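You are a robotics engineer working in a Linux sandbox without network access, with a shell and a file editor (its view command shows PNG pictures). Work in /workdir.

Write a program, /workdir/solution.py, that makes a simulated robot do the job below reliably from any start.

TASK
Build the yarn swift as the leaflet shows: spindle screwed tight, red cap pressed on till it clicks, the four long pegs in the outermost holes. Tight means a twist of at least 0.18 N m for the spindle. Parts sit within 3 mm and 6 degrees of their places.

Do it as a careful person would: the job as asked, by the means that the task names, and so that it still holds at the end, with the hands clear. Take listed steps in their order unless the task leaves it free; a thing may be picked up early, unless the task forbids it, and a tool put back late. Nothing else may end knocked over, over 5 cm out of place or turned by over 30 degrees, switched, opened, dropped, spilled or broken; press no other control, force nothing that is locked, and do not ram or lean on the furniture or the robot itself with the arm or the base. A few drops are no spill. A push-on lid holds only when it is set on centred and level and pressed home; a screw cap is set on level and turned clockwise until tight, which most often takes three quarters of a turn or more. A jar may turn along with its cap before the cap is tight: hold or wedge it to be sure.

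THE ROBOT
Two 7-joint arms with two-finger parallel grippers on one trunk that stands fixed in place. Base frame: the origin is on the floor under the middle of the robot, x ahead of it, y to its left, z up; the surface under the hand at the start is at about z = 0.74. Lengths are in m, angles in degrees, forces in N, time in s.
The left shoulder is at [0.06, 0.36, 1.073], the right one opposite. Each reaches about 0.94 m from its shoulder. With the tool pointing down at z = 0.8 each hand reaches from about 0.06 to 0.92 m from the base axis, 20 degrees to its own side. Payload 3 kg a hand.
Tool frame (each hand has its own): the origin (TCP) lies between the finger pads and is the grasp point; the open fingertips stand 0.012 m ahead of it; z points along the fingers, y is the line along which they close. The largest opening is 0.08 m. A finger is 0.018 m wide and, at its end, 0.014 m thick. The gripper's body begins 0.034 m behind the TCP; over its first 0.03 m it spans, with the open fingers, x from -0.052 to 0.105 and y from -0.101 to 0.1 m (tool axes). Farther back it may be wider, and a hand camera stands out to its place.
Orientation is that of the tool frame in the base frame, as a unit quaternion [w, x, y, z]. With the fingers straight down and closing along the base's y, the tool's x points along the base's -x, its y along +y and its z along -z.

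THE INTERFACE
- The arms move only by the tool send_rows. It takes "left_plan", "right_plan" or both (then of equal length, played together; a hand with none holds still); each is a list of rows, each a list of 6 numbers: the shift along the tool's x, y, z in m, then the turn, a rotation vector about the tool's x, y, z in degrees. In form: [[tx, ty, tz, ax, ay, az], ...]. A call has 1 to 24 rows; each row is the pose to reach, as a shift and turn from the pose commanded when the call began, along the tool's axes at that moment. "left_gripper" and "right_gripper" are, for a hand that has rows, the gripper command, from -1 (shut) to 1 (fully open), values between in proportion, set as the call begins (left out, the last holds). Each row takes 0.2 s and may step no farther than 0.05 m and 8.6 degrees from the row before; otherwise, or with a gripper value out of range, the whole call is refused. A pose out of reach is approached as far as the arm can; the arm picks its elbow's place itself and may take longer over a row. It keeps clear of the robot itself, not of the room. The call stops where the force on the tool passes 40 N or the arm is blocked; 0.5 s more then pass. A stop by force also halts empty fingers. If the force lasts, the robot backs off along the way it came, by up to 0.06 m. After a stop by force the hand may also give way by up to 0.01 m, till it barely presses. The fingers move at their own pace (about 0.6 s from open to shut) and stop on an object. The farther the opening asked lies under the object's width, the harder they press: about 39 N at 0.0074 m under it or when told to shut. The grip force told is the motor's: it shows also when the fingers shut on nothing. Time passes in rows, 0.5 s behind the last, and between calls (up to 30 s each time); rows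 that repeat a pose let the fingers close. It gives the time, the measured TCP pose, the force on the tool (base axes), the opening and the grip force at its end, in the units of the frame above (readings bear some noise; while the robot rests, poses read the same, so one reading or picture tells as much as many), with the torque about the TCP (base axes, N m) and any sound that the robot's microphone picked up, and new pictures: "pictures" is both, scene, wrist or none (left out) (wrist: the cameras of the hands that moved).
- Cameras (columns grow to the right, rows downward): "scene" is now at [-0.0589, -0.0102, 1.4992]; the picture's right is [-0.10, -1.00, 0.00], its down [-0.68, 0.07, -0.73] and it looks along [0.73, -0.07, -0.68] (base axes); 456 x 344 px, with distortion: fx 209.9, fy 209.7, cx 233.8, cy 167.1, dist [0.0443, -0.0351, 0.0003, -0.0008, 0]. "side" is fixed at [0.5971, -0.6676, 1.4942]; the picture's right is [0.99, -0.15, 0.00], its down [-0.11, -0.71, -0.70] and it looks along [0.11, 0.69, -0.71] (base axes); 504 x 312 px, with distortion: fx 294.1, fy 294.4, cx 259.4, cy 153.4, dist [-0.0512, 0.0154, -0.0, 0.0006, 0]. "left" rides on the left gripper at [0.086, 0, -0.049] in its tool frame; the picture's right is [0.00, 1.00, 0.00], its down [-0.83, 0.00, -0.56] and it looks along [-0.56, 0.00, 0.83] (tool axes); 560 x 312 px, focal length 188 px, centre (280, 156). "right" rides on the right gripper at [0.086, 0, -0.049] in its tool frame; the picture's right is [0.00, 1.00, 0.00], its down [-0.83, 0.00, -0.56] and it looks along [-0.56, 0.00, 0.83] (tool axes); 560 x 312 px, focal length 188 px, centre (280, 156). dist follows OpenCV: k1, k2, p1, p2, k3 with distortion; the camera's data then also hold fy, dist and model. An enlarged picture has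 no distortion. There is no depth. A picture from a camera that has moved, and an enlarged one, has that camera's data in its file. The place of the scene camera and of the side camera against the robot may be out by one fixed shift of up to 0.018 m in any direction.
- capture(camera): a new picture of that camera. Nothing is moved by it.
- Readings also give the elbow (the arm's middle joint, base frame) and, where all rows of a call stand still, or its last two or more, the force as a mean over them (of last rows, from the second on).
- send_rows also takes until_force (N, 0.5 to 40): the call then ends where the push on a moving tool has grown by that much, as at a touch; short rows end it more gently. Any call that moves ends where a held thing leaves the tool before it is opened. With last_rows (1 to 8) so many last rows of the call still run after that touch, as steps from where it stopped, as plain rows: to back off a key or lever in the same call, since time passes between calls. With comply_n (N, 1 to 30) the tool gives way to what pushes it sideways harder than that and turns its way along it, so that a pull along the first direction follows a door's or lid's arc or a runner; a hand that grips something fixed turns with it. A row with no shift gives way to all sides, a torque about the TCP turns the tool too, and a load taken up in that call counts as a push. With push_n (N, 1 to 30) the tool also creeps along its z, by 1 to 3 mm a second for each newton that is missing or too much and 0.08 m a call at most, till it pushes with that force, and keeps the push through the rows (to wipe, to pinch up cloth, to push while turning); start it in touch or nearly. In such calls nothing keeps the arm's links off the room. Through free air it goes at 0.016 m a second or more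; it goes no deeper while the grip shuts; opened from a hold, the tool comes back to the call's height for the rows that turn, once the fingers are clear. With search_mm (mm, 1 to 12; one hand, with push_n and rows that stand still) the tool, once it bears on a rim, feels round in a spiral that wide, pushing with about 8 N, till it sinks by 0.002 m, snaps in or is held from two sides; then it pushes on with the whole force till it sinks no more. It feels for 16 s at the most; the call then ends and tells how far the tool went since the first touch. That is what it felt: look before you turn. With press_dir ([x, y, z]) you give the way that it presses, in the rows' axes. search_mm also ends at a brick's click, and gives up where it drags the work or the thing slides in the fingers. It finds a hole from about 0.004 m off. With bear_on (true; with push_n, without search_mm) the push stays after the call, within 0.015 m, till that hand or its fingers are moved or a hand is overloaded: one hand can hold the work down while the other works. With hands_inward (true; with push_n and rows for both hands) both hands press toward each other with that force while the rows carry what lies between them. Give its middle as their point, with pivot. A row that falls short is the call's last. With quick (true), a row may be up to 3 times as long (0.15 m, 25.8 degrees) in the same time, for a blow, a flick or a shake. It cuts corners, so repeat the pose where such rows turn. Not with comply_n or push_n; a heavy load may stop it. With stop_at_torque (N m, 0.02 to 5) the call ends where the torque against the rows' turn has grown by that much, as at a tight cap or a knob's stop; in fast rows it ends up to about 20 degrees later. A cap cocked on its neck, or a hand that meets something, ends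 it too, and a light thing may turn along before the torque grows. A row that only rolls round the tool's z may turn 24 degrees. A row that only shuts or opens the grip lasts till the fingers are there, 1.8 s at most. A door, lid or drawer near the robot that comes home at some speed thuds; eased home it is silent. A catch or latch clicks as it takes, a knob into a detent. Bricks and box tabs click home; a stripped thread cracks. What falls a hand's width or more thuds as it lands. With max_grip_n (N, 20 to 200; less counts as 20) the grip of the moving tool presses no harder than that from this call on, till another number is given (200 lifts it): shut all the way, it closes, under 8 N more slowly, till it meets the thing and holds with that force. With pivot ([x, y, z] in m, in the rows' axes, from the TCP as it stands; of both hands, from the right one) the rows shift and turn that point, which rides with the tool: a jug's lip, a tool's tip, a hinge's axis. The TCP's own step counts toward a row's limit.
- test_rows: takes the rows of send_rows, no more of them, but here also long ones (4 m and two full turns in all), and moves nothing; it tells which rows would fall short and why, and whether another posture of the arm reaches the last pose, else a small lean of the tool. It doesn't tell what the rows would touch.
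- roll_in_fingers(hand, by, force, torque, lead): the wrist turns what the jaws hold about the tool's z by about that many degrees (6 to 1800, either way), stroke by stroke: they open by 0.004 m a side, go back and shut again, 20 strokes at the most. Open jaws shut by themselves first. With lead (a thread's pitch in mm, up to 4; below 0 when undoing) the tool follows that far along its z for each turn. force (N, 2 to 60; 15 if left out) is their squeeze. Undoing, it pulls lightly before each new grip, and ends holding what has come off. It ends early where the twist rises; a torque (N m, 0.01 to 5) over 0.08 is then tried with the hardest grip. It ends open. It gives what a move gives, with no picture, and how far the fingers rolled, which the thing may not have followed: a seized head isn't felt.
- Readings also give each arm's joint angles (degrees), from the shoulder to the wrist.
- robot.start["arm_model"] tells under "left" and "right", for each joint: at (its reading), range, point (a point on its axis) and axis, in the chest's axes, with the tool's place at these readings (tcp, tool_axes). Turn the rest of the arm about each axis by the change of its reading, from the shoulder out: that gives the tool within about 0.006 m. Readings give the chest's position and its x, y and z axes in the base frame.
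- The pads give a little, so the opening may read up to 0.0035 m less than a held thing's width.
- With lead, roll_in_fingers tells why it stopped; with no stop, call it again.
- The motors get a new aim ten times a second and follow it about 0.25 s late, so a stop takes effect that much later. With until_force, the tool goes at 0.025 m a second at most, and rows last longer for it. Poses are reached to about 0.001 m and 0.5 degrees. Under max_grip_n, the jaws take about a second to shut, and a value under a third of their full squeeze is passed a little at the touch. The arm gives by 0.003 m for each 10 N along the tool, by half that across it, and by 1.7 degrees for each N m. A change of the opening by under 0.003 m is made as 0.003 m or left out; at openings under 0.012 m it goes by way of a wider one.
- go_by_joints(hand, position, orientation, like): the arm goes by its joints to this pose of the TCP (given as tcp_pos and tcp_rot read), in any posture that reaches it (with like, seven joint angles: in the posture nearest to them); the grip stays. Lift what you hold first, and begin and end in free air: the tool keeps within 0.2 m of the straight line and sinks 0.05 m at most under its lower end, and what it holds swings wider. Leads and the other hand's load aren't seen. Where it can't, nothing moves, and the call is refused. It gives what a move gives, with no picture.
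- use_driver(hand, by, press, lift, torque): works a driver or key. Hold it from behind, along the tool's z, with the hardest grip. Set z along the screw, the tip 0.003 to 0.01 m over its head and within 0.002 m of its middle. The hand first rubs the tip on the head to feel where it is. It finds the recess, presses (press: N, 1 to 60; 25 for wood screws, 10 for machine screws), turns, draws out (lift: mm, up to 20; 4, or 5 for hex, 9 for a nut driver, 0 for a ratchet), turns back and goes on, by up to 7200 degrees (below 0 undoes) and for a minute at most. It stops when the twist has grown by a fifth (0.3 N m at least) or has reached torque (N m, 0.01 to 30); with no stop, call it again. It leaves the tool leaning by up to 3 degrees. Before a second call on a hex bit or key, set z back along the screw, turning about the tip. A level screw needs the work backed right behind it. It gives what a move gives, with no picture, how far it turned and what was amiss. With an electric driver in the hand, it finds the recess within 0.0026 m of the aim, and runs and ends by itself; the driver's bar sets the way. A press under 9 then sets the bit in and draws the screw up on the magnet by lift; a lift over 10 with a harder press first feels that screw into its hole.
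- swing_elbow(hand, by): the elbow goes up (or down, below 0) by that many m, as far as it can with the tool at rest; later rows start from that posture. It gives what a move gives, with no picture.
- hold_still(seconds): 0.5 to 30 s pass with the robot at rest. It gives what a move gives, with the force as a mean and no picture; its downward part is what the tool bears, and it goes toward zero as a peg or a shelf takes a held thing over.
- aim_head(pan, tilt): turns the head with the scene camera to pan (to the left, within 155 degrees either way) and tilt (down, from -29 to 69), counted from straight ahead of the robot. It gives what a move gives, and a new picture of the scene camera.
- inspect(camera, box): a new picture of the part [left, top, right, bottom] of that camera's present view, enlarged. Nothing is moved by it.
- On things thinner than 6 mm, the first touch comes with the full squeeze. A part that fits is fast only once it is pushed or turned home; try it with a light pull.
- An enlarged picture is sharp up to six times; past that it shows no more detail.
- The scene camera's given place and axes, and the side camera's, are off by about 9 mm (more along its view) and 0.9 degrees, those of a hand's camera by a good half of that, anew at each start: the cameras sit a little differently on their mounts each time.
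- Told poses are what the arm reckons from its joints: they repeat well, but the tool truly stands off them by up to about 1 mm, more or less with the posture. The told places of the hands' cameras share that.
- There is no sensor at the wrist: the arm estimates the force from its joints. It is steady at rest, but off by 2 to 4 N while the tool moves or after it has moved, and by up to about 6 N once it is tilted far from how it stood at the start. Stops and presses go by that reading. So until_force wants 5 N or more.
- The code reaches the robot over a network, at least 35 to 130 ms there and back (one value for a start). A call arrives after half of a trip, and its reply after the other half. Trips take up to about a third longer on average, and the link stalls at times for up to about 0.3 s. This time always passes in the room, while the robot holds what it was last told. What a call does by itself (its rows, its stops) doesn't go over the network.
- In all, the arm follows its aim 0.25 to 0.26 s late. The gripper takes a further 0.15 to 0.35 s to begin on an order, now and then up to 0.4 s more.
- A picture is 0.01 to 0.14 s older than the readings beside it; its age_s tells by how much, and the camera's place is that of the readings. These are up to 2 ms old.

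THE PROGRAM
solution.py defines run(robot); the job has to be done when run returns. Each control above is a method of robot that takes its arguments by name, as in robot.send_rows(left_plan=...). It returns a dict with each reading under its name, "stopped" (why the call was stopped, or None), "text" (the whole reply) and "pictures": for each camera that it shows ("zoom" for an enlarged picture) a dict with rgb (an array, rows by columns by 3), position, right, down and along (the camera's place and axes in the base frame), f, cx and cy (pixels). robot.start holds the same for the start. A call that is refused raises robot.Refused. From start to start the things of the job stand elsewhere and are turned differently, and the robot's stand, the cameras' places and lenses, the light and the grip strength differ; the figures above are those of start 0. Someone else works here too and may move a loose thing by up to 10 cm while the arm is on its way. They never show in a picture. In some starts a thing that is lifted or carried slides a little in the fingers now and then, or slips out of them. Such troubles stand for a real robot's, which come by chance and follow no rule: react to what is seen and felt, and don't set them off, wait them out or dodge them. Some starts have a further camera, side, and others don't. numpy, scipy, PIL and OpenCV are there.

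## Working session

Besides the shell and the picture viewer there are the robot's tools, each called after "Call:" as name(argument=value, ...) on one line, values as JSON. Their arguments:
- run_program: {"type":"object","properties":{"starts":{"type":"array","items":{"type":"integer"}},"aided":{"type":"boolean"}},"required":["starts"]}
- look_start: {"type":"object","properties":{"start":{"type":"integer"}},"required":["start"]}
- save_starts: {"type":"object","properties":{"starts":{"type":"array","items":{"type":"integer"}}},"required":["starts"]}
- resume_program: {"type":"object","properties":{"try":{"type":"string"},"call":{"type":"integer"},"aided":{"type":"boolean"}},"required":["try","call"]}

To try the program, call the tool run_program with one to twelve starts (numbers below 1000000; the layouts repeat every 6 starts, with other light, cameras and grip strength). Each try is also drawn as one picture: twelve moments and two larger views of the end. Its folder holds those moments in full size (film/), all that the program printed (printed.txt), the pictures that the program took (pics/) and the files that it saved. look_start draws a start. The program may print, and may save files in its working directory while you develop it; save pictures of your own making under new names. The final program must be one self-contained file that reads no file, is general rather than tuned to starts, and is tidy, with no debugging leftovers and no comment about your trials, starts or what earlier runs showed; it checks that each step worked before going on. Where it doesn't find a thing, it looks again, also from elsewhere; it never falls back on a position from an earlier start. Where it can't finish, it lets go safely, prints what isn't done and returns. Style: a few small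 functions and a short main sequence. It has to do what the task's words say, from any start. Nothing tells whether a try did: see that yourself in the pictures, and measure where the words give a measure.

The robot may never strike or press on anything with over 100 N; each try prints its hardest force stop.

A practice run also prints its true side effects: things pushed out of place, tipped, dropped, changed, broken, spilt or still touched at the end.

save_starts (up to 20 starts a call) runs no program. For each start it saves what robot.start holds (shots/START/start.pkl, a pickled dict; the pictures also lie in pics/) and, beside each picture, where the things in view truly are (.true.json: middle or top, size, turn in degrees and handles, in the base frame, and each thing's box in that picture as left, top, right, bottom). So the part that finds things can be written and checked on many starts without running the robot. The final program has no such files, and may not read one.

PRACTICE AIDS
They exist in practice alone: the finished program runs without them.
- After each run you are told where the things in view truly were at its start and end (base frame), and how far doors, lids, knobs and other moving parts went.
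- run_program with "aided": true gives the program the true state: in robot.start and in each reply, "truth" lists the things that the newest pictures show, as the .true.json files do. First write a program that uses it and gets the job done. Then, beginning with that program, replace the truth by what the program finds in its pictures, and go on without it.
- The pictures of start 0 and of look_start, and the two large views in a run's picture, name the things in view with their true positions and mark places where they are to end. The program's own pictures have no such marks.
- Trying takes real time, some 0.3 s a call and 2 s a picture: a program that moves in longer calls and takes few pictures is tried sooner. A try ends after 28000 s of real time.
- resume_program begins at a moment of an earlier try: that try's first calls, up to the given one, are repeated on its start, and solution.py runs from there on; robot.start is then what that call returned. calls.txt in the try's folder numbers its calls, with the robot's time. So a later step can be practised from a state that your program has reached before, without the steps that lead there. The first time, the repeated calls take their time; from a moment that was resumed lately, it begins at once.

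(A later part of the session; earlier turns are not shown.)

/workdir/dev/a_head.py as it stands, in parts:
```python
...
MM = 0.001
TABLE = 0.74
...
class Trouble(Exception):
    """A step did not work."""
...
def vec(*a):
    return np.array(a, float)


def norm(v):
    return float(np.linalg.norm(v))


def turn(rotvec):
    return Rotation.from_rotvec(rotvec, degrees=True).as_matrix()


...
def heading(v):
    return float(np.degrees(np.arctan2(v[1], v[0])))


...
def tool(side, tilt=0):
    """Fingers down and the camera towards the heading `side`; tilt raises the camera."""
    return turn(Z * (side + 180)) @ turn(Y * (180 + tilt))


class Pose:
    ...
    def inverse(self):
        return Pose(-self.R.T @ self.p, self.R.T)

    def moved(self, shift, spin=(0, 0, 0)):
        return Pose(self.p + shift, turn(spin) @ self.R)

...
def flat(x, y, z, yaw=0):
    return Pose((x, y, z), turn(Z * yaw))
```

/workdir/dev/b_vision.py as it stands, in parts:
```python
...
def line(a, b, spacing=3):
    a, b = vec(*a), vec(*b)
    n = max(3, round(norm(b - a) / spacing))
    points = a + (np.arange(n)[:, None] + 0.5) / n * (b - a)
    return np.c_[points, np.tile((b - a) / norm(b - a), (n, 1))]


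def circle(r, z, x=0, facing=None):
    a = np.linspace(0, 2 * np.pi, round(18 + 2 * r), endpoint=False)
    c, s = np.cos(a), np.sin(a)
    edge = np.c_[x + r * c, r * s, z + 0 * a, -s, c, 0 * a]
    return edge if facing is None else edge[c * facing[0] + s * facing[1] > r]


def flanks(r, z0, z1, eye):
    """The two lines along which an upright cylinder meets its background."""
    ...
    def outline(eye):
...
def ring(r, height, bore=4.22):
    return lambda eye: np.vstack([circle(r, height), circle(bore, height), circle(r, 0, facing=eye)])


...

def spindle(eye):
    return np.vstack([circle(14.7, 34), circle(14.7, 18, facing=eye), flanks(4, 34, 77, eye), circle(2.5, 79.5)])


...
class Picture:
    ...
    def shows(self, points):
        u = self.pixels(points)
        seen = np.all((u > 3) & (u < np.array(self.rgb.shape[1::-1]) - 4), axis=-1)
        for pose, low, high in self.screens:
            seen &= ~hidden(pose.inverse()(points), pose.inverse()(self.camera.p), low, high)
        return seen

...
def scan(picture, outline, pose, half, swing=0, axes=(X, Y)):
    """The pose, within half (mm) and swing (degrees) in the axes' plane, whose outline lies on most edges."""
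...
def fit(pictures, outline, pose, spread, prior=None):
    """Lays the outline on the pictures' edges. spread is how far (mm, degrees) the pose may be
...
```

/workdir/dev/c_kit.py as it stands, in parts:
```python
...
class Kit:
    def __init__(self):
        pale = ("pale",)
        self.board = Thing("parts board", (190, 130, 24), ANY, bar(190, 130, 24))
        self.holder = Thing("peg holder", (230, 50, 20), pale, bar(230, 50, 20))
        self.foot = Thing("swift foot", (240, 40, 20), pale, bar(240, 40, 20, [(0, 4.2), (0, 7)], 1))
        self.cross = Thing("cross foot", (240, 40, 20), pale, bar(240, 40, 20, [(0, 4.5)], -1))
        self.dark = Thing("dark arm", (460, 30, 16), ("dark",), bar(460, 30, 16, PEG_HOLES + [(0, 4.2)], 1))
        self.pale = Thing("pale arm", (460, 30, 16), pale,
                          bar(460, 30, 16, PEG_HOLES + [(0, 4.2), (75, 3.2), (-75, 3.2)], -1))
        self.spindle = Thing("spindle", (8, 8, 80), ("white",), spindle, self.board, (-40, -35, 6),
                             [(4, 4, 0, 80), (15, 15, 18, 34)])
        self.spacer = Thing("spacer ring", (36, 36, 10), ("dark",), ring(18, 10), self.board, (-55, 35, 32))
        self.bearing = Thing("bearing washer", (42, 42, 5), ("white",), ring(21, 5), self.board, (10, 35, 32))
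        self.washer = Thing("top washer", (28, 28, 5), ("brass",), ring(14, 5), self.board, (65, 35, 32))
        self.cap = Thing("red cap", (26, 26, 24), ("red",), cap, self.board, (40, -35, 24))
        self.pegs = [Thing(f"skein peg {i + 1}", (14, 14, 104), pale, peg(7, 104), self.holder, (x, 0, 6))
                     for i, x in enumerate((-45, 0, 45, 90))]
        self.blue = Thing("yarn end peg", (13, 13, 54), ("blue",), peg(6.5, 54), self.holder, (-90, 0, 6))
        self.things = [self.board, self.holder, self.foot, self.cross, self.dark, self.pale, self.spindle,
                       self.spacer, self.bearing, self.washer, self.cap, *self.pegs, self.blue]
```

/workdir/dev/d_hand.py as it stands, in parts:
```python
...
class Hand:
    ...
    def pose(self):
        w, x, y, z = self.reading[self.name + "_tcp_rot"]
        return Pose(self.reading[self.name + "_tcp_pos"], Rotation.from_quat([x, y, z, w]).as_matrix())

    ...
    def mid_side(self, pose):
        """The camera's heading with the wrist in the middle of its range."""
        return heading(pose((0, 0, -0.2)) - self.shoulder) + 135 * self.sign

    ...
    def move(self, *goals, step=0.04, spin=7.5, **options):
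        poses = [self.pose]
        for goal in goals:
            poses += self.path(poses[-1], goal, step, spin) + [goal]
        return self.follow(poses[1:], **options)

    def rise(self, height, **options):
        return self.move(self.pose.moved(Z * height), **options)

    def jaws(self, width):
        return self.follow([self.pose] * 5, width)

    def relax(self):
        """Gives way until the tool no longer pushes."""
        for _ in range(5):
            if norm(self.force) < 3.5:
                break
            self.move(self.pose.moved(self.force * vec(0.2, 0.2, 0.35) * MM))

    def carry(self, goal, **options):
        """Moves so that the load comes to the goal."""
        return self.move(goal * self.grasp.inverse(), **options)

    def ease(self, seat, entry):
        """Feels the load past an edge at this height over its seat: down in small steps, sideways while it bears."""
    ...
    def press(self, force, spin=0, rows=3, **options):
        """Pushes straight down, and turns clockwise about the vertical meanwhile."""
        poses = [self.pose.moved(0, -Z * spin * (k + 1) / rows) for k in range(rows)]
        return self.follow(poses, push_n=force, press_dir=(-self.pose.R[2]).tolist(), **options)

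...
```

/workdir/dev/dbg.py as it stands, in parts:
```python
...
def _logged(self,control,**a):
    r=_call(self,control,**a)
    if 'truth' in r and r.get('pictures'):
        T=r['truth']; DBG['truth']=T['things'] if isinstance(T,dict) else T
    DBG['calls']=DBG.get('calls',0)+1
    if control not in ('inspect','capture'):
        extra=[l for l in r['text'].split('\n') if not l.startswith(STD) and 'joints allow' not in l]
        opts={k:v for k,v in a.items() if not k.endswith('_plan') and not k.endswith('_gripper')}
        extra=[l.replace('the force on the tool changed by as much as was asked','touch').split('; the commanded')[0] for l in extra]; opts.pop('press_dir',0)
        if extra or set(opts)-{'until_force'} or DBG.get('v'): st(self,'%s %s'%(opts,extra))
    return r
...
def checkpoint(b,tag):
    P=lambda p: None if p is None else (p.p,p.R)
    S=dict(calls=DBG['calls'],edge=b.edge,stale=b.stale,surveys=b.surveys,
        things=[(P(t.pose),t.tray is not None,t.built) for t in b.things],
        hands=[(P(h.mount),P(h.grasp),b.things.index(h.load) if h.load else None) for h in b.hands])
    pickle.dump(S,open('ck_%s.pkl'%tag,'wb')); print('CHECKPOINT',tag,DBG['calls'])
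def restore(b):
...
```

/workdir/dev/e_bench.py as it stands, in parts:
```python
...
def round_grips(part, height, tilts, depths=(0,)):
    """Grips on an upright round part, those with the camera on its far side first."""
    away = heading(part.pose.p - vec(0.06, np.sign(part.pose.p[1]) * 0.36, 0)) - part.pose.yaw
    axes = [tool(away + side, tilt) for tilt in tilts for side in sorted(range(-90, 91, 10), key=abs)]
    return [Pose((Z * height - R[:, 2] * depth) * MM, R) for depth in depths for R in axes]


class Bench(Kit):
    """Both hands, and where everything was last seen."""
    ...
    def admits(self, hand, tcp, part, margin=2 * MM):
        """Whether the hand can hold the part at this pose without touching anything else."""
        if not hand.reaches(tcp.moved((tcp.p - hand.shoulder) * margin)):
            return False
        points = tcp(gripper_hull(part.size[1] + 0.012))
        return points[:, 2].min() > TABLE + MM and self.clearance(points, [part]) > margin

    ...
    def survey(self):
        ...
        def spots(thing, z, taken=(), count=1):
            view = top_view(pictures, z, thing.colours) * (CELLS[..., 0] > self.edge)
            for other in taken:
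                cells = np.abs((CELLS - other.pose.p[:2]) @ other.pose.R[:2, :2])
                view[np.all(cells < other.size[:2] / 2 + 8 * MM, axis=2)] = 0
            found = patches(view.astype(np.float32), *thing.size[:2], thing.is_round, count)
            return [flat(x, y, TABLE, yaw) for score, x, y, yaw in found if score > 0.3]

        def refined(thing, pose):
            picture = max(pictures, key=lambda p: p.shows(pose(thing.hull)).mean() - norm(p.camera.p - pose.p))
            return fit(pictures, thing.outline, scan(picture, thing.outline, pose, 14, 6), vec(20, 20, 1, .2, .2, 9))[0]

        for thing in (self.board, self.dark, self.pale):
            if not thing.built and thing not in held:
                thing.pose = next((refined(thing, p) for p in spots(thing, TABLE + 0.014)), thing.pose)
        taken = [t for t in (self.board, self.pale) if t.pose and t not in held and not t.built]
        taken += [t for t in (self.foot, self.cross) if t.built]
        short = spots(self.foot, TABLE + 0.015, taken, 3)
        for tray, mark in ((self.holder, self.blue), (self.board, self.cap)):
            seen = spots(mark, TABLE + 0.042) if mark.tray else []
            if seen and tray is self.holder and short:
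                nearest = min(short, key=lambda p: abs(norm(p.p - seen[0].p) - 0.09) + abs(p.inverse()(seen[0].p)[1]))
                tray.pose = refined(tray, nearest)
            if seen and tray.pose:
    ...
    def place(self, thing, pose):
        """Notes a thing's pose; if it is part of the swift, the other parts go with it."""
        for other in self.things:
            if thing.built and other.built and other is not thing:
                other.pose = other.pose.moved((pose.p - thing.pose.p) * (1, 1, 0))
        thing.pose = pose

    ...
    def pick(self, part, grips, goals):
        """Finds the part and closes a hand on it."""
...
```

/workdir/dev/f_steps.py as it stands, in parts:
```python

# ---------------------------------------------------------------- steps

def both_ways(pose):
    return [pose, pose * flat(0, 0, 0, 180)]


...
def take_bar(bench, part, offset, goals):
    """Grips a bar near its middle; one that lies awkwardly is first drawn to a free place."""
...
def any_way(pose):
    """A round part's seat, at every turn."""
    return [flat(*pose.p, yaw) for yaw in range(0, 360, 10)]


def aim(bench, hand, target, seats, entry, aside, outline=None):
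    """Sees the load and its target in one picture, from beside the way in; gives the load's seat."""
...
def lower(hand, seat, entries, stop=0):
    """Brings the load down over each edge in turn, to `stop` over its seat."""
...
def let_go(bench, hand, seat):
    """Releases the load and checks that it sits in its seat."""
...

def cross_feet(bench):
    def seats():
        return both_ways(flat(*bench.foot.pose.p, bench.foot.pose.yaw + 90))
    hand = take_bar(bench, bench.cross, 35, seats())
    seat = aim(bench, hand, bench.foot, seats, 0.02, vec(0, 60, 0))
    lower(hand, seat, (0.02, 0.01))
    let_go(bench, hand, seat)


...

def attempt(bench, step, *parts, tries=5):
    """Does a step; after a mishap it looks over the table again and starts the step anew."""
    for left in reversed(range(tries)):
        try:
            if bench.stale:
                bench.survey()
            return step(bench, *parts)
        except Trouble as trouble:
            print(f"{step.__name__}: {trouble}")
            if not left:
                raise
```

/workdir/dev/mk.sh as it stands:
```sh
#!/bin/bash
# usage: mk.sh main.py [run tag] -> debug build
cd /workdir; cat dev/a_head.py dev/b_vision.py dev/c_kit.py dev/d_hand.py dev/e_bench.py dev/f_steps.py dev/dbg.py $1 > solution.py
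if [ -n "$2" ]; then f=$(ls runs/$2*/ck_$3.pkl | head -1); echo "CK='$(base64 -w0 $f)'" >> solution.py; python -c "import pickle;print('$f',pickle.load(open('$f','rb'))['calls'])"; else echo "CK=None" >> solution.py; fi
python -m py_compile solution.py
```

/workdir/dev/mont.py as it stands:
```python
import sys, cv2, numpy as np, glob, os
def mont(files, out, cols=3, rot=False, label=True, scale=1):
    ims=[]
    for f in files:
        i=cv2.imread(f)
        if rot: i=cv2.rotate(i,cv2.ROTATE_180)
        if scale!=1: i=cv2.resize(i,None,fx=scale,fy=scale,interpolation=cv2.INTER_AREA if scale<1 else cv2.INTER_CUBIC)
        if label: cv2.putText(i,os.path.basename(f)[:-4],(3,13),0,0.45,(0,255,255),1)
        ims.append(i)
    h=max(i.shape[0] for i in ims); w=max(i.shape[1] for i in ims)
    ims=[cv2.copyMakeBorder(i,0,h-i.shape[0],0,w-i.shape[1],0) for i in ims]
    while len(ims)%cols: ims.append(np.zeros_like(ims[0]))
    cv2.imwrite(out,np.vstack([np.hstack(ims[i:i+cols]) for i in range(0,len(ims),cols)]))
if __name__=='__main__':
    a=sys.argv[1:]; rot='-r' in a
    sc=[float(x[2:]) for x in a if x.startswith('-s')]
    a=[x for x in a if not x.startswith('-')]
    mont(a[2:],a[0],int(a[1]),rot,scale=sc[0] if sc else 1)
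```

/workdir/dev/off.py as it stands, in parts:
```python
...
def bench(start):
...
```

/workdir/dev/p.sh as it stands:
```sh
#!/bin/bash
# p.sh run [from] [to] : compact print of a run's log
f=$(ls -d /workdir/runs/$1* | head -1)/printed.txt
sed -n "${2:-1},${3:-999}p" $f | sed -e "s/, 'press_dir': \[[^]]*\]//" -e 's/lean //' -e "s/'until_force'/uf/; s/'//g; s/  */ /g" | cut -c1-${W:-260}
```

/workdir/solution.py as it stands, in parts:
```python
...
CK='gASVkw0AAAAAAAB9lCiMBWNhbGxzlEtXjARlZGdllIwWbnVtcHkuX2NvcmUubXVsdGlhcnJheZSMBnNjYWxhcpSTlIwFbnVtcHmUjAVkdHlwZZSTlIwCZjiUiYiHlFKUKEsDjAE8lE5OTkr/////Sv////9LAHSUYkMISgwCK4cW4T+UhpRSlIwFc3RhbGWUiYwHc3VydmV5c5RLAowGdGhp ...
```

Call:
resume_program(try="runs/025_start1", call=87, aided=true)

```text
start 1: the program ran to its end; ended at 608 s after 224 calls; force stops 0; side effects: none; picture: runs/027_start1/film.png
truly, at the start (base frame, m): swift foot middle [0.769, -0.037, 0.75], turned -95.0 degrees; cross foot middle [0.809, 0.166, 0.75], turned -3.0 degrees; spacer ring middle [0.865, -0.287, 0.777], turned -89.0 degrees; bearing washer middle [0.866, -0.352, 0.774], turned -89.0 degrees; top washer middle [0.867, -0.407, 0.774], turned -89.0 degrees; dark swift arm middle [0.681, -0.121, 0.748], turned -96.0 degrees; pale swift arm middle [0.571, -0.049, 0.748], turned -89.0 degrees; skein peg middle [0.721, 0.277, 0.798], turned -61.0 degrees; skein peg middle [0.76, 0.299, 0.798], turned -61.0 degrees; skein peg middle [0.8, 0.321, 0.798], turned -61.0 degrees; skein peg middle [0.839, 0.343, 0.798], turned -61.0 degrees; yarn end peg middle [0.682, 0.255, 0.773], turned -61.0 degrees; spindle middle [0.795, -0.303, 0.786], turned -89.0 degrees; spindle cap middle [0.797, -0.383,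 0.776], turned -89.0 degrees; parts board middle [0.831, -0.342, 0.758], turned -89.0 degrees; peg holder middle [0.76, 0.299, 0.75], turned -61.0 degrees
truly, at the end (base frame, m): swift foot middle [0.677, -0.028, 0.75], turned -92.0 degrees; cross foot middle [0.677, -0.028, 0.75], turned -2.0 degrees; spacer ring middle [0.865, -0.287, 0.777], turned -89.0 degrees; bearing washer middle [0.866, -0.352, 0.774], turned -89.0 degrees; dark swift arm middle [0.639, -0.44, 0.748], turned -90.0 degrees; pale swift arm middle [0.572, -0.44, 0.748], turned -90.0 degrees; skein peg middle [0.721, 0.277, 0.798], turned -61.0 degrees; skein peg middle [0.76, 0.299, 0.798], turned -61.0 degrees; skein peg middle [0.8, 0.321, 0.798], turned -61.0 degrees; skein peg middle [0.839, 0.343, 0.798], turned -61.0 degrees; yarn end peg middle [0.682, 0.255, 0.773], turned -61.0 degrees; spindle middle [0.677, -0.028, 0.782], turned -94.0 degrees; peg holder middle [0.76, 0.299, 0.75], turned -61.0 degrees; parts board middle [0.831, -0.342, 0.758], turned -89.0 degrees; leaflet middle [1.076, 0.067, 0.873], turned -89.0 degrees
h_n': 15, 'stop_at_torque': 0.2} []
   #260 t=450 r p=[ 0.677  -0.0265  0.8016] F=[-5.9 -5.  14.3] T=[0.24, -0.12, 0.04] op=0.0078 {'push_n': 15} []
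   #261 t=455 r p=[ 0.6784 -0.0269  0.8013] F=[-7.  -4.6 15.6] T=[0.12, -0.31, 0.07] op=0.0078 {'push_n': 15, 'stop_at_torque': 0.2} []
   #262 t=461 r p=[ 0.6783 -0.025   0.8006] F=[-4.   2.1 15.4] T=[-0.04, -0.23, 0.11] op=0.0078 {'push_n': 15, 'stop_at_torque': 0.2} []
   #270 t=476 r p=[ 0.6771 -0.0263  0.8023] F=[-5.9 -5.7 14.8] T=[0.2, -0.3, 0.18] op=0.0078 {'push_n': 15} []
   #271 t=482 r p=[ 0.678  -0.0256  0.8017] F=[-4.6 -4.9 14.7] T=[0.2, -0.42, 0.12] op=0.0078 {'push_n': 15, 'stop_at_torque': 0.2} []
   #272 t=489 r p=[ 0.6778 -0.0248  0.801 ] F=[-5.4 -2.2 14.9] T=[0.46, -0.39, -0.06] op=0.0078 {'push_n': 15, 'stop_at_torque': 0.2} []
   #279 t=504 r p=[ 0.6761 -0.0272  0.8013] F=[-8.4 -4.6 15.9] T=[0.11, -0.15, 0.04] op=0.0078 {'push_n': 15} []
   #280 t=512 r p=[ 0.6774 -0.0254  0.8011] F=[-1.8 -0.8 13.1] T=[0.24, -0.3, 0.08] op=0.0078 {'push_n': 15, 'stop_at_torque': 0.2} []
   #281 t=518 r p=[ 0.6776 -0.0275  0.8004] F=[-3.7 -2.7 14.6] T=[0.18, -0.26, 0.08] op=0.0078 {'push_n': 15, 'stop_at_torque': 0.2} []
   #288 t=533 r p=[ 0.676  -0.0272  0.8017] F=[-6.1 -4.8 15.7] T=[0.19, -0.06, 0.06] op=0.0078 {'push_n': 15} []
   #289 t=539 r p=[ 0.6769 -0.0257  0.8015] F=[-3.9 -2.2 16.6] T=[0.41, -0.34, -0.02] op=0.0078 {'push_n': 15, 'stop_at_torque': 0.2} []
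   #290 t=547 r p=[ 0.677  -0.0267  0.8007] F=[-3.  -3.1 16.1] T=[0.41, -0.29, 0.01] op=0.0078 {'push_n': 15, 'stop_at_torque': 0.2} []
   #298 t=564 r p=[ 0.6758 -0.0281  0.8023] F=[-7.5 -3.9 16.6] T=[0.28, -0.12, 0.06] op=0.0078 {'push_n': 15} []
   #299 t=571 r p=[ 0.677  -0.0277  0.8018] F=[-3.3 -3.  13.6] T=[0.32, -0.22, 0.05] op=0.0078 {'push_n': 15, 'stop_at_torque': 0.2} []
   #300 t=578 r p=[ 0.6765 -0.0269  0.801 ] F=[ 0.  -1.5 -1. ] T=[0.45, -0.26, 0.07] op=0.0078 {'push_n': 15, 'stop_at_torque': 0.2} ['stopped in row 24 (right hand): the torque grew by the amount asked']
CHECKPOINT wound 302
  fit 15 spindle q=0.76 (0.6776 -0.0270 0.7431 yaw 0.00 lean 0.39) true [0.676, -0.028] bot 0.742 yaw -88.0 tilt 0
   #308 t=599 r p=[ 0.6766 -0.0275  0.7832] F=[-4.6 -5.5 21.1] T=[0.4, -0.1, 0.12] op=0.0284 {'push_n': 20} []
   #309 t=605 r p=[ 0.6774 -0.0273  0.7819] F=[-0.9 -1.3  2.8] T=[0.37, 0.01, 0.0] op=0.0282 {'push_n': 20, 'stop_at_torque': 0.4} ['stopped in row 17 (right hand): the torque grew by the amount asked']
CHECKPOINT tight 311
```

```bash
cd /workdir && dev/p.sh 027 | grep -v "push_n: 15" | cut -c1-170 | head -30; dev/p.sh 027 | grep "torque" | cut -c1-30,52-110 | head -8;  python dev/mont.py pics/a.png 3 runs/027_start1/fit0{06,07,08,09,10,11,13,14,15}.jpg
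```

```text
 fit 1 held cross foot q=0.99 (0.6734 -0.0904 0.7701 yaw -179.92 0.26) true [0.673, -0.091] bot 0.769 yaw 0.0 tilt 1
 fit 2 swift foot q=0.99 (0.6741 -0.0299 0.7396 yaw 89.73 0.32) true [0.673, -0.03] bot 0.740 yaw -90.0 tilt 0
 eased 6
 not eased [-0.2747 -0.1976 10.966 ] 4.6
cross_feet: the cross foot does not go down
 fit 3 held cross foot q=0.99 (0.6735 -0.0900 0.7692 yaw 179.33 0.56) true [0.674, -0.09] bot 0.768 yaw 0.0 tilt 1
 fit 4 swift foot q=0.96 (0.6748 -0.0292 0.7396 yaw 89.50 0.28) true [0.674, -0.03] bot 0.740 yaw -90.0 tilt 0
 eased 6
 not eased [ 0.6259 -0.252 10.1721] 4.7
cross_feet: the cross foot does not go down
 fit 5 held cross foot q=1.00 (0.6747 -0.0890 0.7689 yaw 179.64 0.38) true [0.675, -0.089] bot 0.769 yaw 0.0 tilt 1
 fit 6 swift foot q=0.98 (0.6740 -0.0291 0.7393 yaw 89.29 0.34) true [0.673, -0.03] bot 0.740 yaw -90.0 tilt 0
 eased 5
 eased 6
 fit 7 cross foot q=0.99 (0.6746 -0.0299 0.7397 yaw 179.55 0.13) true [0.674, -0.03] bot 0.740 yaw 0.0 tilt 0
CHECKPOINT cross 185
 fit 8 spindle q=0.55 (0.7982 -0.3018 0.7488 yaw -88.74 0.37) true [0.795, -0.303] bot 0.746 yaw -89.0 tilt 0
set_spindle: the spindle is not seen where it should be
 fit 9 spindle q=0.13 (0.8361 -0.3261 0.7456 yaw -179.09 0.06) true [0.795, -0.303] bot 0.746 yaw -89.0 tilt 0
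set_spindle: the spindle is not seen where it should be
 fit 10 spindle q=0.11 (0.8364 -0.3256 0.7454 yaw -178.85 0.15) true [0.795, -0.303] bot 0.746 yaw -89.0 tilt 0
set_spindle: the spindle is not seen where it should be
 fit 11 spindle q=0.79 (0.7977 -0.3025 0.7485 yaw -82.24 0.06) true [0.795, -0.303] bot 0.746 yaw -89.0 tilt 0
 fit 12 held spindle q=0.87 (0.7958 -0.3028 0.7473 yaw -82.24 1.00) true [0.795, -0.303] bot 0.746 yaw -89.0 tilt 0
 fit 13 held spindle q=0.89 (0.6509 -0.0356 0.7691 yaw -80.05 0.78) true [0.65, -0.036] bot 0.768 yaw -88.0 tilt 1
 fit 14 cross foot q=0.87 (0.6748 -0.0300 0.7399 yaw 179.59 0.13) true [0.674, -0.03] bot 0.740 yaw 0.0 tilt 0
 eased 6
CHECKPOINT spindle 227
CHECKPOINT wound 302
 fit 15 spindle q=0.76 (0.6776 -0.0270 0.7431 yaw 0.00 0.39) true [0.676, -0.028] bot 0.742 yaw -88.0 tilt 0
 #232 t=372 r p=[ 0.6773 -0.02.7 14.1] T=[0.03, -0.18, 0.1] op=0.0080 {push_n: 15, stop_a
 #233 t=378 r p=[ 0.6782 -0.024 15.2] T=[0.15, -0.28, 0.06] op=0.0080 {push_n: 15, stop_a
 #242 t=401 r p=[ 0.6784 -0.02.3 15.1] T=[0.21, -0.09, 0.17] op=0.0078 {push_n: 15, stop_
 #243 t=406 r p=[ 0.6785 -0.02.5 16.3] T=[0.6, -0.47, 0.02] op=0.0078 {push_n: 15, stop_a
 #251 t=426 r p=[ 0.6777 -0.02.1 14.9] T=[0.17, -0.39, 0.1] op=0.0078 {push_n: 15, stop_a
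 #252 t=432 r p=[ 0.6781 -0.021 14.6] T=[0.26, -0.47, -0.11] op=0.0078 {push_n: 15, stop_
 #261 t=455 r p=[ 0.6784 -0.026 15.6] T=[0.12, -0.31, 0.07] op=0.0078 {push_n: 15, stop_a
 #262 t=461 r p=[ 0.6783 -0.0215.4] T=[-0.04, -0.23, 0.11] op=0.0078 {push_n: 15, stop_at
```

View /workdir/pics/a.png

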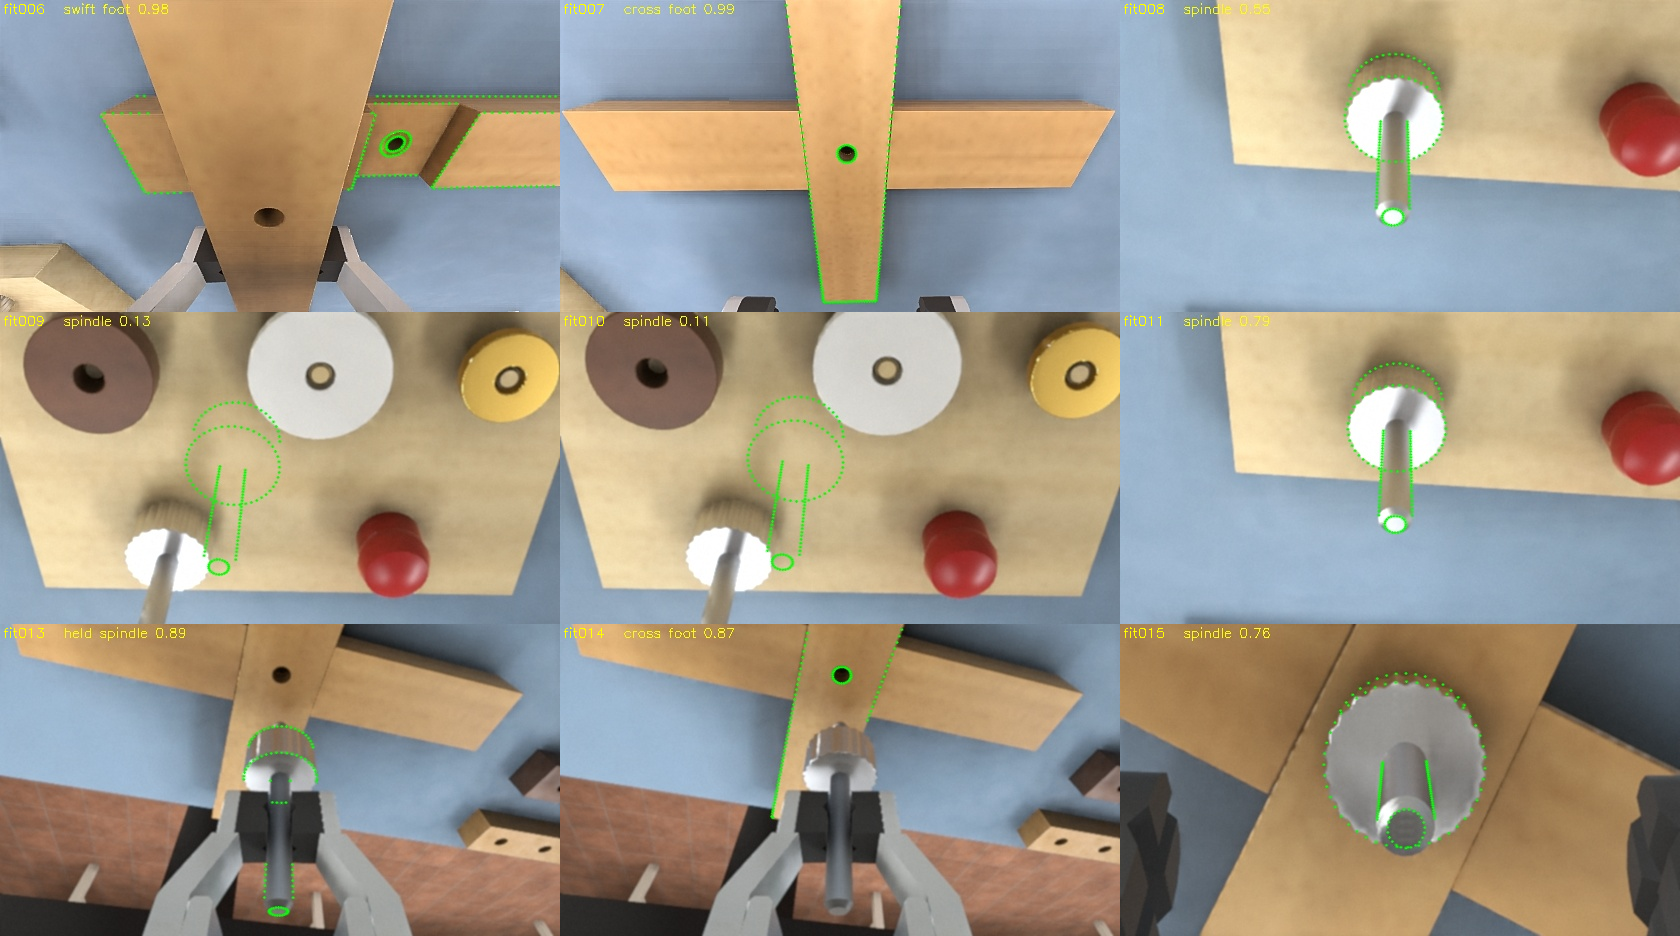

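```bash
cd /workdir && cat > dev/m2.py <<'E'
LAP=[(2.5,45,30,7,0),(2.5,45,20,7,0),(-1.5,45,20,7,0),(-2.3,45,17,0,0),(-2.3,45,17,0,12),(-2.3,6,10.5,0,12),(-2.3,0.4,9.5,0,12),(-2.3,-3.5,6,0,0),(-2.3,-3.5,0,0,0)]
def run(robot):
    b=Bench(robot); restore(b); h=b.hands[1]
    seats=lambda: both_ways(flat(*b.foot.pose.p,b.foot.pose.yaw+90))
    for off in ((0,0,0,0),(1,1,1,0),(-1,-1,-1,0),(1,-1,0,0.5),(-1,1,0,-0.5),(0,0,1.5,0),(0,0,-1.5,0)):
        seat=aim(b,h,b.foot,seats,0.02,vec(0,60,0)).moved(vec(*off[:3])*MM,Z*off[3])
        if (seat.inverse()*seat*h.grasp.inverse()).p[0]>0: S=seat*flat(0,0,0,180)
        else: S=seat
        back=S.inverse()*seat
        W=[S*Pose(vec(x,y,z)*MM,turn((r,p,0)))*back*h.grasp.inverse() for x,y,z,p,r in LAP]
        h.move(W[0]); r=h.move(*W[1:],step=2*MM,spin=1.5,until_force=10)
        print('RESULT',off,(S.inverse()*h.load.pose).p/MM,bool(r['stopped']))
        h.rise(0.031-h.load.pose.p[2]+TABLE,step=0.004)
E
dev/mk.sh dev/m2.py 025 aim
```

```text
runs/025_start1/ck_aim.pkl 87
```

Call:
resume_program(try="runs/025_start1", call=87)

```text
start 1: the program ran to its end; ended at 304 s after 54 calls; force stops 0; side effects: swift cross is still touched; picture: runs/028_start1/film.png
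truly, at the start (base frame, m): swift foot middle [0.769, -0.037, 0.75], turned -95.0 degrees; cross foot middle [0.809, 0.166, 0.75], turned -3.0 degrees; spacer ring middle [0.865, -0.287, 0.777], turned -89.0 degrees; bearing washer middle [0.866, -0.352, 0.774], turned -89.0 degrees; top washer middle [0.867, -0.407, 0.774], turned -89.0 degrees; dark swift arm middle [0.681, -0.121, 0.748], turned -96.0 degrees; pale swift arm middle [0.571, -0.049, 0.748], turned -89.0 degrees; skein peg middle [0.721, 0.277, 0.798], turned -61.0 degrees; skein peg middle [0.76, 0.299, 0.798], turned -61.0 degrees; skein peg middle [0.8, 0.321, 0.798], turned -61.0 degrees; skein peg middle [0.839, 0.343, 0.798], turned -61.0 degrees; yarn end peg middle [0.682, 0.255, 0.773], turned -61.0 degrees; spindle middle [0.795, -0.303, 0.786], turned -89.0 degrees; spindle cap middle [0.797, -0.383, 0.776], turned -89.0 degrees; parts board middle [0.831, -0.342, 0.758], turned -89.0 degrees; peg holder middle [0.76, 0.299, 0.75], turned -61.0 degrees
truly, at the end (base frame, m): swift foot middle [0.692, -0.007, 0.75], turned -89.0 degrees; cross foot middle [0.691, -0.052, 0.781], turned 1.0 degrees; spacer ring middle [0.865, -0.287, 0.777], turned -89.0 degrees; bearing washer middle [0.866, -0.352, 0.774], turned -89.0 degrees; dark swift arm middle [0.639, -0.44, 0.748], turned -90.0 degrees; pale swift arm middle [0.572, -0.44, 0.748], turned -90.0 degrees; skein peg middle [0.721, 0.277, 0.798], turned -61.0 degrees; skein peg middle [0.76, 0.299, 0.798], turned -61.0 degrees; skein peg middle [0.8, 0.321, 0.798], turned -61.0 degrees; skein peg middle [0.839, 0.343, 0.798], turned -61.0 degrees; yarn end peg middle [0.682, 0.255, 0.773], turned -61.0 degrees; spindle middle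 [0.795, -0.303, 0.786], turned -89.0 degrees; spindle cap middle [0.797, -0.383, 0.776], turned -89.0 degrees; parts board middle [0.831, -0.342, 0.758], turned -89.0 degrees; peg holder middle [0.76, 0.299, 0.75], turned -61.0 degrees; leaflet middle [1.076, 0.067, 0.873], turned -89.0 degrees
  fit 1 held cross foot q=0.99 (0.6734 -0.0904 0.7701 yaw -179.92 lean 0.26) 
  fit 2 swift foot q=0.99 (0.6741 -0.0299 0.7396 yaw 89.73 lean 0.32) 
RESULT (0, 0, 0, 0) [-1.9005 -3.3831  0.5567] False
  fit 3 held cross foot q=0.99 (0.6741 -0.0896 0.7695 yaw 179.61 lean 0.20) 
  fit 4 swift foot q=0.98 (0.6766 -0.0261 0.7396 yaw 89.88 lean 0.32) 
RESULT (1, 1, 1, 0) [-2.2346 -3.2569 -0.1958] False
  fit 5 held cross foot q=0.99 (0.6763 -0.0866 0.7691 yaw 179.81 lean 0.20) 
  fit 6 swift foot q=0.98 (0.6803 -0.0216 0.7396 yaw 90.18 lean 0.26) 
RESULT (-1, -1, -1, 0) [-2.3729 -3.9952  1.3278] False
  fit 7 held cross foot q=0.98 (0.6808 -0.0819 0.7708 yaw -179.89 lean 0.28) 
  fit 8 swift foot q=0.97 (0.6817 -0.0183 0.7397 yaw 89.96 lean 0.30) 
RESULT (1, -1, 0, 0.5) [-2.6374 -3.7969  0.4187] False
  fit 9 held cross foot q=0.98 (0.6811 -0.0786 0.7704 yaw -180.00 lean 0.40) 
  fit 10 swift foot q=0.99 (0.6859 -0.0156 0.7397 yaw 90.74 lean 0.29) 
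RESULT (-1, 1, 0, -0.5) [-2.5445 -4.2484  0.3619] False
  fit 11 held cross foot q=0.98 (0.6874 -0.0750 0.7696 yaw -179.53 lean 0.30) 
  fit 12 swift foot q=0.99 (0.6876 -0.0100 0.7397 yaw 89.87 lean 0.26) 
RESULT (0, 0, 1.5, 0) [-2.0926 -3.2704 -0.1724] False
  fit 13 held cross foot q=0.98 (0.6879 -0.0699 0.7694 yaw 179.90 lean 0.27) 
  fit 14 swift foot q=0.96 (0.6904 -0.0067 0.7396 yaw 90.22 lean 0.29) 
   #140 t=303 l p=[ 0.726  -0.052   0.7764] F=[-0.2 -0.1 -0.8] T=[-0.04, -0.22, 0.08] op=0.0396 {'until_force': 10} ['stopped in row 15 (left hand): touch']
RESULT (0, 0, -1.5, 0) [-1.9889 44.8769 20.908 ] True
```

```bash
cd /workdir && dev/p.sh 028 | grep -v "fit " | cut -c1-170 | head -30
```

```text
RESULT (0, 0, 0, 0) [-1.9005 -3.3831 0.5567] False
RESULT (1, 1, 1, 0) [-2.2346 -3.2569 -0.1958] False
RESULT (-1, -1, -1, 0) [-2.3729 -3.9952 1.3278] False
RESULT (1, -1, 0, 0.5) [-2.6374 -3.7969 0.4187] False
RESULT (-1, 1, 0, -0.5) [-2.5445 -4.2484 0.3619] False
RESULT (0, 0, 1.5, 0) [-2.0926 -3.2704 -0.1724] False
 #140 t=303 l p=[ 0.726 -0.052 0.7764] F=[-0.2 -0.1 -0.8] T=[-0.04, -0.22, 0.08] op=0.0396 {uf: 10} [stopped in row 15 (left hand): touch]
RESULT (0, 0, -1.5, 0) [-1.9889 44.8769 20.908 ] True
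```

```bash
cd /workdir && python - <<'E'
s=open('dev/e_bench.py').read()
a=s.index('        def refined('); b=s.index('        taken = [t for t in')
s=s[:a]+'''        def refined(thing, *poses):
            fits = []
            for pose in filter(None, poses):
                best = max(pictures, key=lambda p: p.shows(pose(thing.hull)).mean() - norm(p.camera.p - pose.p))
                guess = scan(best, thing.outline, flat(*pose.p[:2], TABLE, pose.yaw), 14, 6)
                fits.append(fit(pictures, thing.outline, guess, vec(20, 20, 0.1, 0.05, 0.05, 9)))
            print("   survey", thing.name, ["%.2f" % q for _, q in fits])  # DEBUG
            return max(fits, key=lambda r: r[1], default=[None])[0]

        for thing in (self.board, self.dark, self.pale):
            if not thing.built and thing not in held:
                found = spots(thing, TABLE + 0.014, count=2)
                if thing is self.board:
                    found += [pose * flat(0, 0, 0, 90) for pose in found]
                thing.pose = refined(thing, thing.pose, *found)
'''+s[b:]
open('dev/e_bench.py','w').write(s)

s=open('dev/b_vision.py').read()
s=s.replace('''def spindle(eye):
    return np.vstack([circle(14.7, 34), circle(14.7, 18, facing=eye), flanks(4, 34, 77, eye), circle(2.5, 79.5)])
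''','''def with_shaft(outline, z0, z1):
    """An outline with the spindle's shaft standing out of it."""
    return lambda eye: np.vstack([outline(eye), flanks(4, z0, z1 - 2.5, eye), circle(2.5, z1)])


def collar(eye):
    return np.vstack([circle(14.7, 34), circle(14.7, 18, facing=eye)])
''')
open('dev/b_vision.py','w').write(s)
s=open('dev/c_kit.py').read()
s=s.replace('''("white",), spindle, self.board, (-40, -35, 6),
                             [(4''','''("white",), with_shaft(collar, 34, 79.5), self.board,
                             (-40, -35, 6), [(4''')
open('dev/c_kit.py','w').write(s)

s=open('dev/f_steps.py').read()
a=s.index('def cross_feet('); b=s.index('def attempt(')
s=s[:a]+'''# The cross foot's way into the lap, as shifts (mm) and tilts about its middle (degrees): each notch
# takes hold of the other foot with one wall first and draws it into line.
LAP = [(2.5, 45, 30, 8, 0), (2.5, 45, 20.7, 8, 0), (-1.5, 45, 20.7, 8, 0), (-2.3, 45, 17, 0, 0), (-2.3, 45, 17, 0, 12),
       (-2.3, 6, 11, 0, 12), (-2.3, 0.4, 9.8, 0, 12), (-2.3, -3.5, 6, 0, 0), (-2.3, -3.5, 0, 0, 0)]


def cross_feet(bench):
    def seats():
        return both_ways(flat(*bench.foot.pose.p[:2], TABLE, bench.foot.pose.yaw + 90))

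    hand = take_bar(bench, bench.cross, 35, seats())
    seat = aim(bench, hand, bench.foot, seats, 0.02, vec(0, 60, 0))
    way = min(both_ways(seat), key=lambda s: (s.inverse() * seat * hand.grasp.inverse()).p[0])
    poses = [way * Pose(vec(x, y, z) * MM, turn((roll, pitch, 0))) * way.inverse() * seat for x, y, z, pitch, roll in LAP]
    hand.carry(poses[0])
    hand.carry(*poses[1:], step=2 * MM, spin=1.5, until_force=10)
    if bench.cross.pose.p[2] > TABLE + 3 * MM:
        hand.rise(0.025, step=4 * MM)
        raise Trouble("the cross foot does not go into the lap")
    bench.place(bench.foot, flat(*poses[-1].p, bench.foot.pose.yaw))
    let_go(bench, hand, poses[-1])


def over(part, z, yaw=0):
    """The place on a part's axis, z mm over the table."""
    return flat(*part.pose((0, 0, part.size[2]))[:2], TABLE + z * MM, yaw)


def set_spindle(bench):
    def seats():
        return any_way(over(bench.cross, 9))

    spindle = bench.spindle
    hand = bench.pick(spindle, round_grips(spindle, 56, (0,)), seats())
    seat = aim(bench, hand, bench.cross, seats, 0.011, vec(-25, 0, 0))
    lower(hand, seat, (0.011,))
    hand.load, spindle.pose, spindle.built = None, over(spindle, 2), True


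def wind(hand):
    """Turns the spindle by its shaft, stroke by stroke, until the twist rises."""
    for _ in range(10):
        hand.jaws(0.02)
        hand.move(Pose((*hand.pose.p[:2], TABLE + 0.062), tool(hand.mid_side(hand.pose) + 140)), spin=8.4)
        hand.jaws(0)
        hand.press(15)
        stopped = any(hand.press(15, 135, 24, stop_at_torque=0.2)["stopped"] for _ in range(2))
        hand.relax()
        if stopped:
            break


def screw_spindle(bench):
    """Runs the spindle down by its shaft and tightens it by its collar, pressing the feet on the table."""
    spindle = bench.spindle
    hand = min(bench.hands, key=lambda hand: norm(hand.pose.p - spindle.pose.p))
    for _ in range(4):
        wind(hand)
        axis = hand.pose.p * (1, 1, 0) + Z * TABLE
        bench.place(spindle, flat(*axis + Z * 2 * MM))
        hand.jaws(0.05)
        shaft = hand.pose
        grip = Pose(axis + Z * 0.042, tool(heading(axis - hand.shoulder) + 20 * hand.sign, 40))
        hand.move(shaft.moved(Z * 0.04), grip.moved(Z * 0.06))
        hand.move(grip, step=0.005, until_force=10)
        hand.jaws(0)
        hand.press(20)
        tight = hand.press(20, 36, 24, stop_at_torque=0.4)["stopped"]
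        hand.relax()
        hand.jaws(0.05)
        hand.rise(0.06)
        if tight and "torque" in tight:
            return
        hand.move(shaft.moved(Z * 0.04), shaft)
    raise Trouble("the spindle does not get tight")


def on_shaft(part):
    """A stacked part's outline together with the shaft."""
    bottom = (part.pose.p[2] - TABLE) / MM
    return part.outline if part.name == "spindle" else with_shaft(part.outline, part.size[2] / MM, SHAFT - bottom)


def stack_ring(bench, ring, below, z):
    def seats():
        return any_way(over(below, z))

    entry = (SHAFT - z) * MM
    grips = round_grips(ring, ring.size[2] / 2 / MM, (25, 10), (7, 9, 10.5))
    hand = bench.pick(ring, grips, [seat.moved(Z * entry) for seat in seats()])
    seat = aim(bench, hand, below, seats, entry, vec(-28, 0, 0), on_shaft(below))
    gaps = (gap for gap in np.arange(0.5, 12) * MM if bench.admits(hand, seat.moved(Z * gap) * hand.grasp.inverse(), ring, 0))
    lower(hand, seat, (entry,), next(gaps, 0.008))
    let_go(bench, hand, seat)


def stack_arm(bench, arm, below, along, angle):
    def seats():
        return both_ways(over(below, 51, along.pose.yaw + angle))

    entry = (SHAFT - 51) * MM
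    hand = take_bar(bench, arm, 30, [seat.moved(Z * entry) for seat in seats()])
    seat = aim(bench, hand, below, seats, entry, vec(0, 45, 0), on_shaft(below))
    lower(hand, seat, (entry, 0.008) if below is bench.dark else (entry,))
    let_go(bench, hand, seat)


def press_cap(bench):
    def seats():
        return any_way(over(bench.washer, 73))

    cap, entry = bench.cap, (SHAFT - 73) * MM
    hand = bench.pick(cap, round_grips(cap, 17, (0,)), [seat.moved(Z * entry) for seat in seats()])
    seat = aim(bench, hand, bench.washer, seats, entry, vec(-28, 0, 0), on_shaft(bench.washer))
    hand.ease(seat, entry)
    for force in (12, 20, 28):
        reply = hand.press(force, rows=6)
        if "snap" in reply["text"]:
            break
    let_go(bench, hand, seat)


'''+s[b:]
s=s.replace('''# ---------------------------------------------------------------- steps
''','''# ---------------------------------------------------------------- steps

SHAFT = 81.5
''')
open('dev/f_steps.py','w').write(s)
s=open('dev/d_hand.py').read()
s=s.replace('''    def carry(self, goal, **options):
        """Moves so that the load comes to the goal."""
        return self.move(goal * self.grasp.inverse(), **options)''','''    def carry(self, *goals, **options):
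        """Moves so that the load comes to the goals."""
        return self.move(*(goal * self.grasp.inverse() for goal in goals), **options)''')
open('dev/d_hand.py','w').write(s)
E
cat > dev/m3.py <<'E'
def run(robot):
    b=Bench(robot)
    steps=[('prep',Bench.prepare),('p1',park,b.pale),('p2',park,b.dark),('foot',set_foot),('cross',cross_feet),('spindle',set_spindle),('tight',screw_spindle),
      ('spacer',stack_ring,b.spacer,b.spindle,36),('bearing',stack_ring,b.bearing,b.spacer,46),('dark',stack_arm,b.dark,b.bearing,b.foot,45),('pale',stack_arm,b.pale,b.dark,b.dark,90),
      ('washer',stack_ring,b.washer,b.pale,67),('cap',press_cap)]
    if CK:
        restore(b); steps=steps[[s[0] for s in steps].index(TAG)+1:]
    for tag,step,*a in steps:
        if tag=='prep': step(b)
        else: attempt(b,step,*a,tries=3)
        checkpoint(b,tag)
E
sed -i "s/echo \"CK='\$(base64 -w0 \$f)'\"/echo \"TAG='\$3'; CK='\$(base64 -w0 \$f)'\"/" dev/mk.sh
sed -i "s/        if extra or set(opts)-{'until_force'} or DBG.get('v')/        if extra or (opts.get('push_n',15)!=15) or DBG.get('v')/" dev/dbg.py
dev/mk.sh dev/m3.py
```

```text
(no output)
```

Call:
run_program(starts=[3], aided=true)

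```text
start 3: the program crashed; ended at 167 s after 89 calls; force stops 0; side effects: swift cross is still touched; picture: runs/029_start3/film.png
truly, at the start (base frame, m): swift foot middle [0.815, 0.003, 0.75], turned -55.0 degrees; cross foot middle [0.802, 0.193, 0.75], turned 9.0 degrees; spacer ring middle [0.862, -0.242, 0.777], turned -100.0 degrees; bearing washer middle [0.851, -0.306, 0.774], turned -100.0 degrees; top washer middle [0.841, -0.36, 0.774], turned -100.0 degrees; dark swift arm middle [0.681, -0.11, 0.748], turned -89.0 degrees; pale swift arm middle [0.621, -0.006, 0.748], turned -90.0 degrees; skein peg middle [0.642, 0.313, 0.798], turned -100.0 degrees; skein peg middle [0.686, 0.305, 0.798], turned -100.0 degrees; skein peg middle [0.73, 0.297, 0.798], turned -100.0 degrees; skein peg middle [0.775, 0.289, 0.798], turned -100.0 degrees; yarn end peg middle [0.597, 0.321, 0.773], turned -100.0 degrees; spindle middle [0.79, -0.245, 0.786], turned -100.0 degrees; spindle cap middle [0.777, -0.324, 0.776], turned -100.0 degrees; peg holder middle [0.686, 0.305, 0.75], turned -100.0 degrees
truly, at the end (base frame, m): swift foot middle [0.683, 0.0, 0.75], turned -87.0 degrees; cross foot middle [0.686, -0.043, 0.797], turned 2.0 degrees; spacer ring middle [0.862, -0.242, 0.777], turned -100.0 degrees; bearing washer middle [0.851, -0.306, 0.774], turned -100.0 degrees; top washer middle [0.841, -0.36, 0.774], turned -100.0 degrees; dark swift arm middle [0.64, -0.439, 0.748], turned -91.0 degrees; pale swift arm middle [0.573, -0.438, 0.748], turned -90.0 degrees; skein peg middle [0.642, 0.313, 0.798], turned -100.0 degrees; skein peg middle [0.686, 0.305, 0.798], turned -100.0 degrees; skein peg middle [0.73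, 0.297, 0.798], turned -100.0 degrees; skein peg middle [0.775, 0.289, 0.798], turned -100.0 degrees; yarn end peg middle [0.597, 0.321, 0.773], turned -100.0 degrees; spindle middle [0.79, -0.245, 0.786], turned -100.0 degrees; spindle cap middle [0.777, -0.324, 0.776], turned -100.0 degrees; parts board middle [0.818, -0.291, 0.758], turned -100.0 degrees; peg holder middle [0.686, 0.305, 0.75], turned -100.0 degrees
0.7395 yaw 124.98 lean 0.10) true [0.815, 0.003] bot 0.740 yaw -55.0 tilt 0
  fit 11 held swift foot q=0.97 (0.6734 -0.0002 0.7451 yaw 89.72 lean 0.44) true [0.674, 0.0] bot 0.746 yaw -90.0 tilt 0
  fit 12 swift foot q=0.93 (0.6745 -0.0004 0.7397 yaw 90.39 lean 0.07) true [0.675, 0.0] bot 0.740 yaw -89.0 tilt 0
CHECKPOINT foot 63
  fit 13 cross foot q=1.00 (0.8023 0.1940 0.7396 yaw 8.83 lean 0.19) true [0.802, 0.193] bot 0.740 yaw 9.0 tilt 0
  fit 14 held cross foot q=0.99 (0.8023 0.1944 0.7395 yaw 8.87 lean 0.17) true [0.802, 0.194] bot 0.740 yaw 9.0 tilt 0
  fit 15 held cross foot q=0.97 (0.6754 -0.0612 0.7709 yaw 0.48 lean 0.43) true [0.675, -0.062] bot 0.771 yaw 1.0 tilt 0
  fit 16 swift foot q=0.97 (0.6751 0.0004 0.7397 yaw 90.27 lean 0.14) true [0.675, 0.0] bot 0.740 yaw -89.0 tilt 0
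   #76 t=140 l p=[ 0.7127 -0.0429  0.7771] F=[-0.1  0.2 -1. ] T=[-0.09, 0.04, 0.01] op=0.0397 {'until_force': 10} ['stopped in row 23 (left hand): touch']
cross_feet: the cross foot does not go into the lap
  fit 17 held cross foot q=0.96 (0.6757 -0.0596 0.7699 yaw 0.13 lean 0.16) true [0.675, -0.06] bot 0.770 yaw 0.0 tilt 1
  fit 18 swift foot q=0.98 (0.6778 0.0005 0.7394 yaw 90.93 lean 0.23) true [0.677, 0.0] bot 0.740 yaw -89.0 tilt 0
   #82 t=152 l p=[ 0.7155 -0.0437  0.7779] F=[-0.8 -0.1 -0.5] T=[0.12, 0.08, -0.12] op=0.0397 {'until_force': 10} ['stopped in row 17 (left hand): touch']
cross_feet: the cross foot does not go into the lap
  fit 19 held cross foot q=0.97 (0.6789 -0.0597 0.7679 yaw 0.71 lean 1.08) true [0.678, -0.06] bot 0.766 yaw 1.0 tilt 1
  fit 20 swift foot q=0.96 (0.6806 0.0006 0.7395 yaw 91.61 lean 0.22) true [0.68, 0.0] bot 0.740 yaw -88.0 tilt 0
   #88 t=165 l p=[ 0.7201 -0.041   0.7792] F=[ 0.1 -0.6 -2.6] T=[-0.06, 0.03, -0.07] op=0.0397 {'until_force': 10} ['stopped in row 22 (left hand): touch']
cross_feet: the cross foot does not go into the lap
Traceback (most recent call last):
  File "solution.py", line 1120, in run
    else: attempt(b,step,*a,tries=3)
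          ~~~~~~~^^^^^^^^^^^^^^^^^^^
  File "solution.py", line 1051, in attempt
    return step(bench, *parts)
  File "solution.py", line 941, in cross_feet
    raise Trouble("the cross foot does not go into the lap")
<run_path>.Trouble: the cross foot does not go into the lap
```

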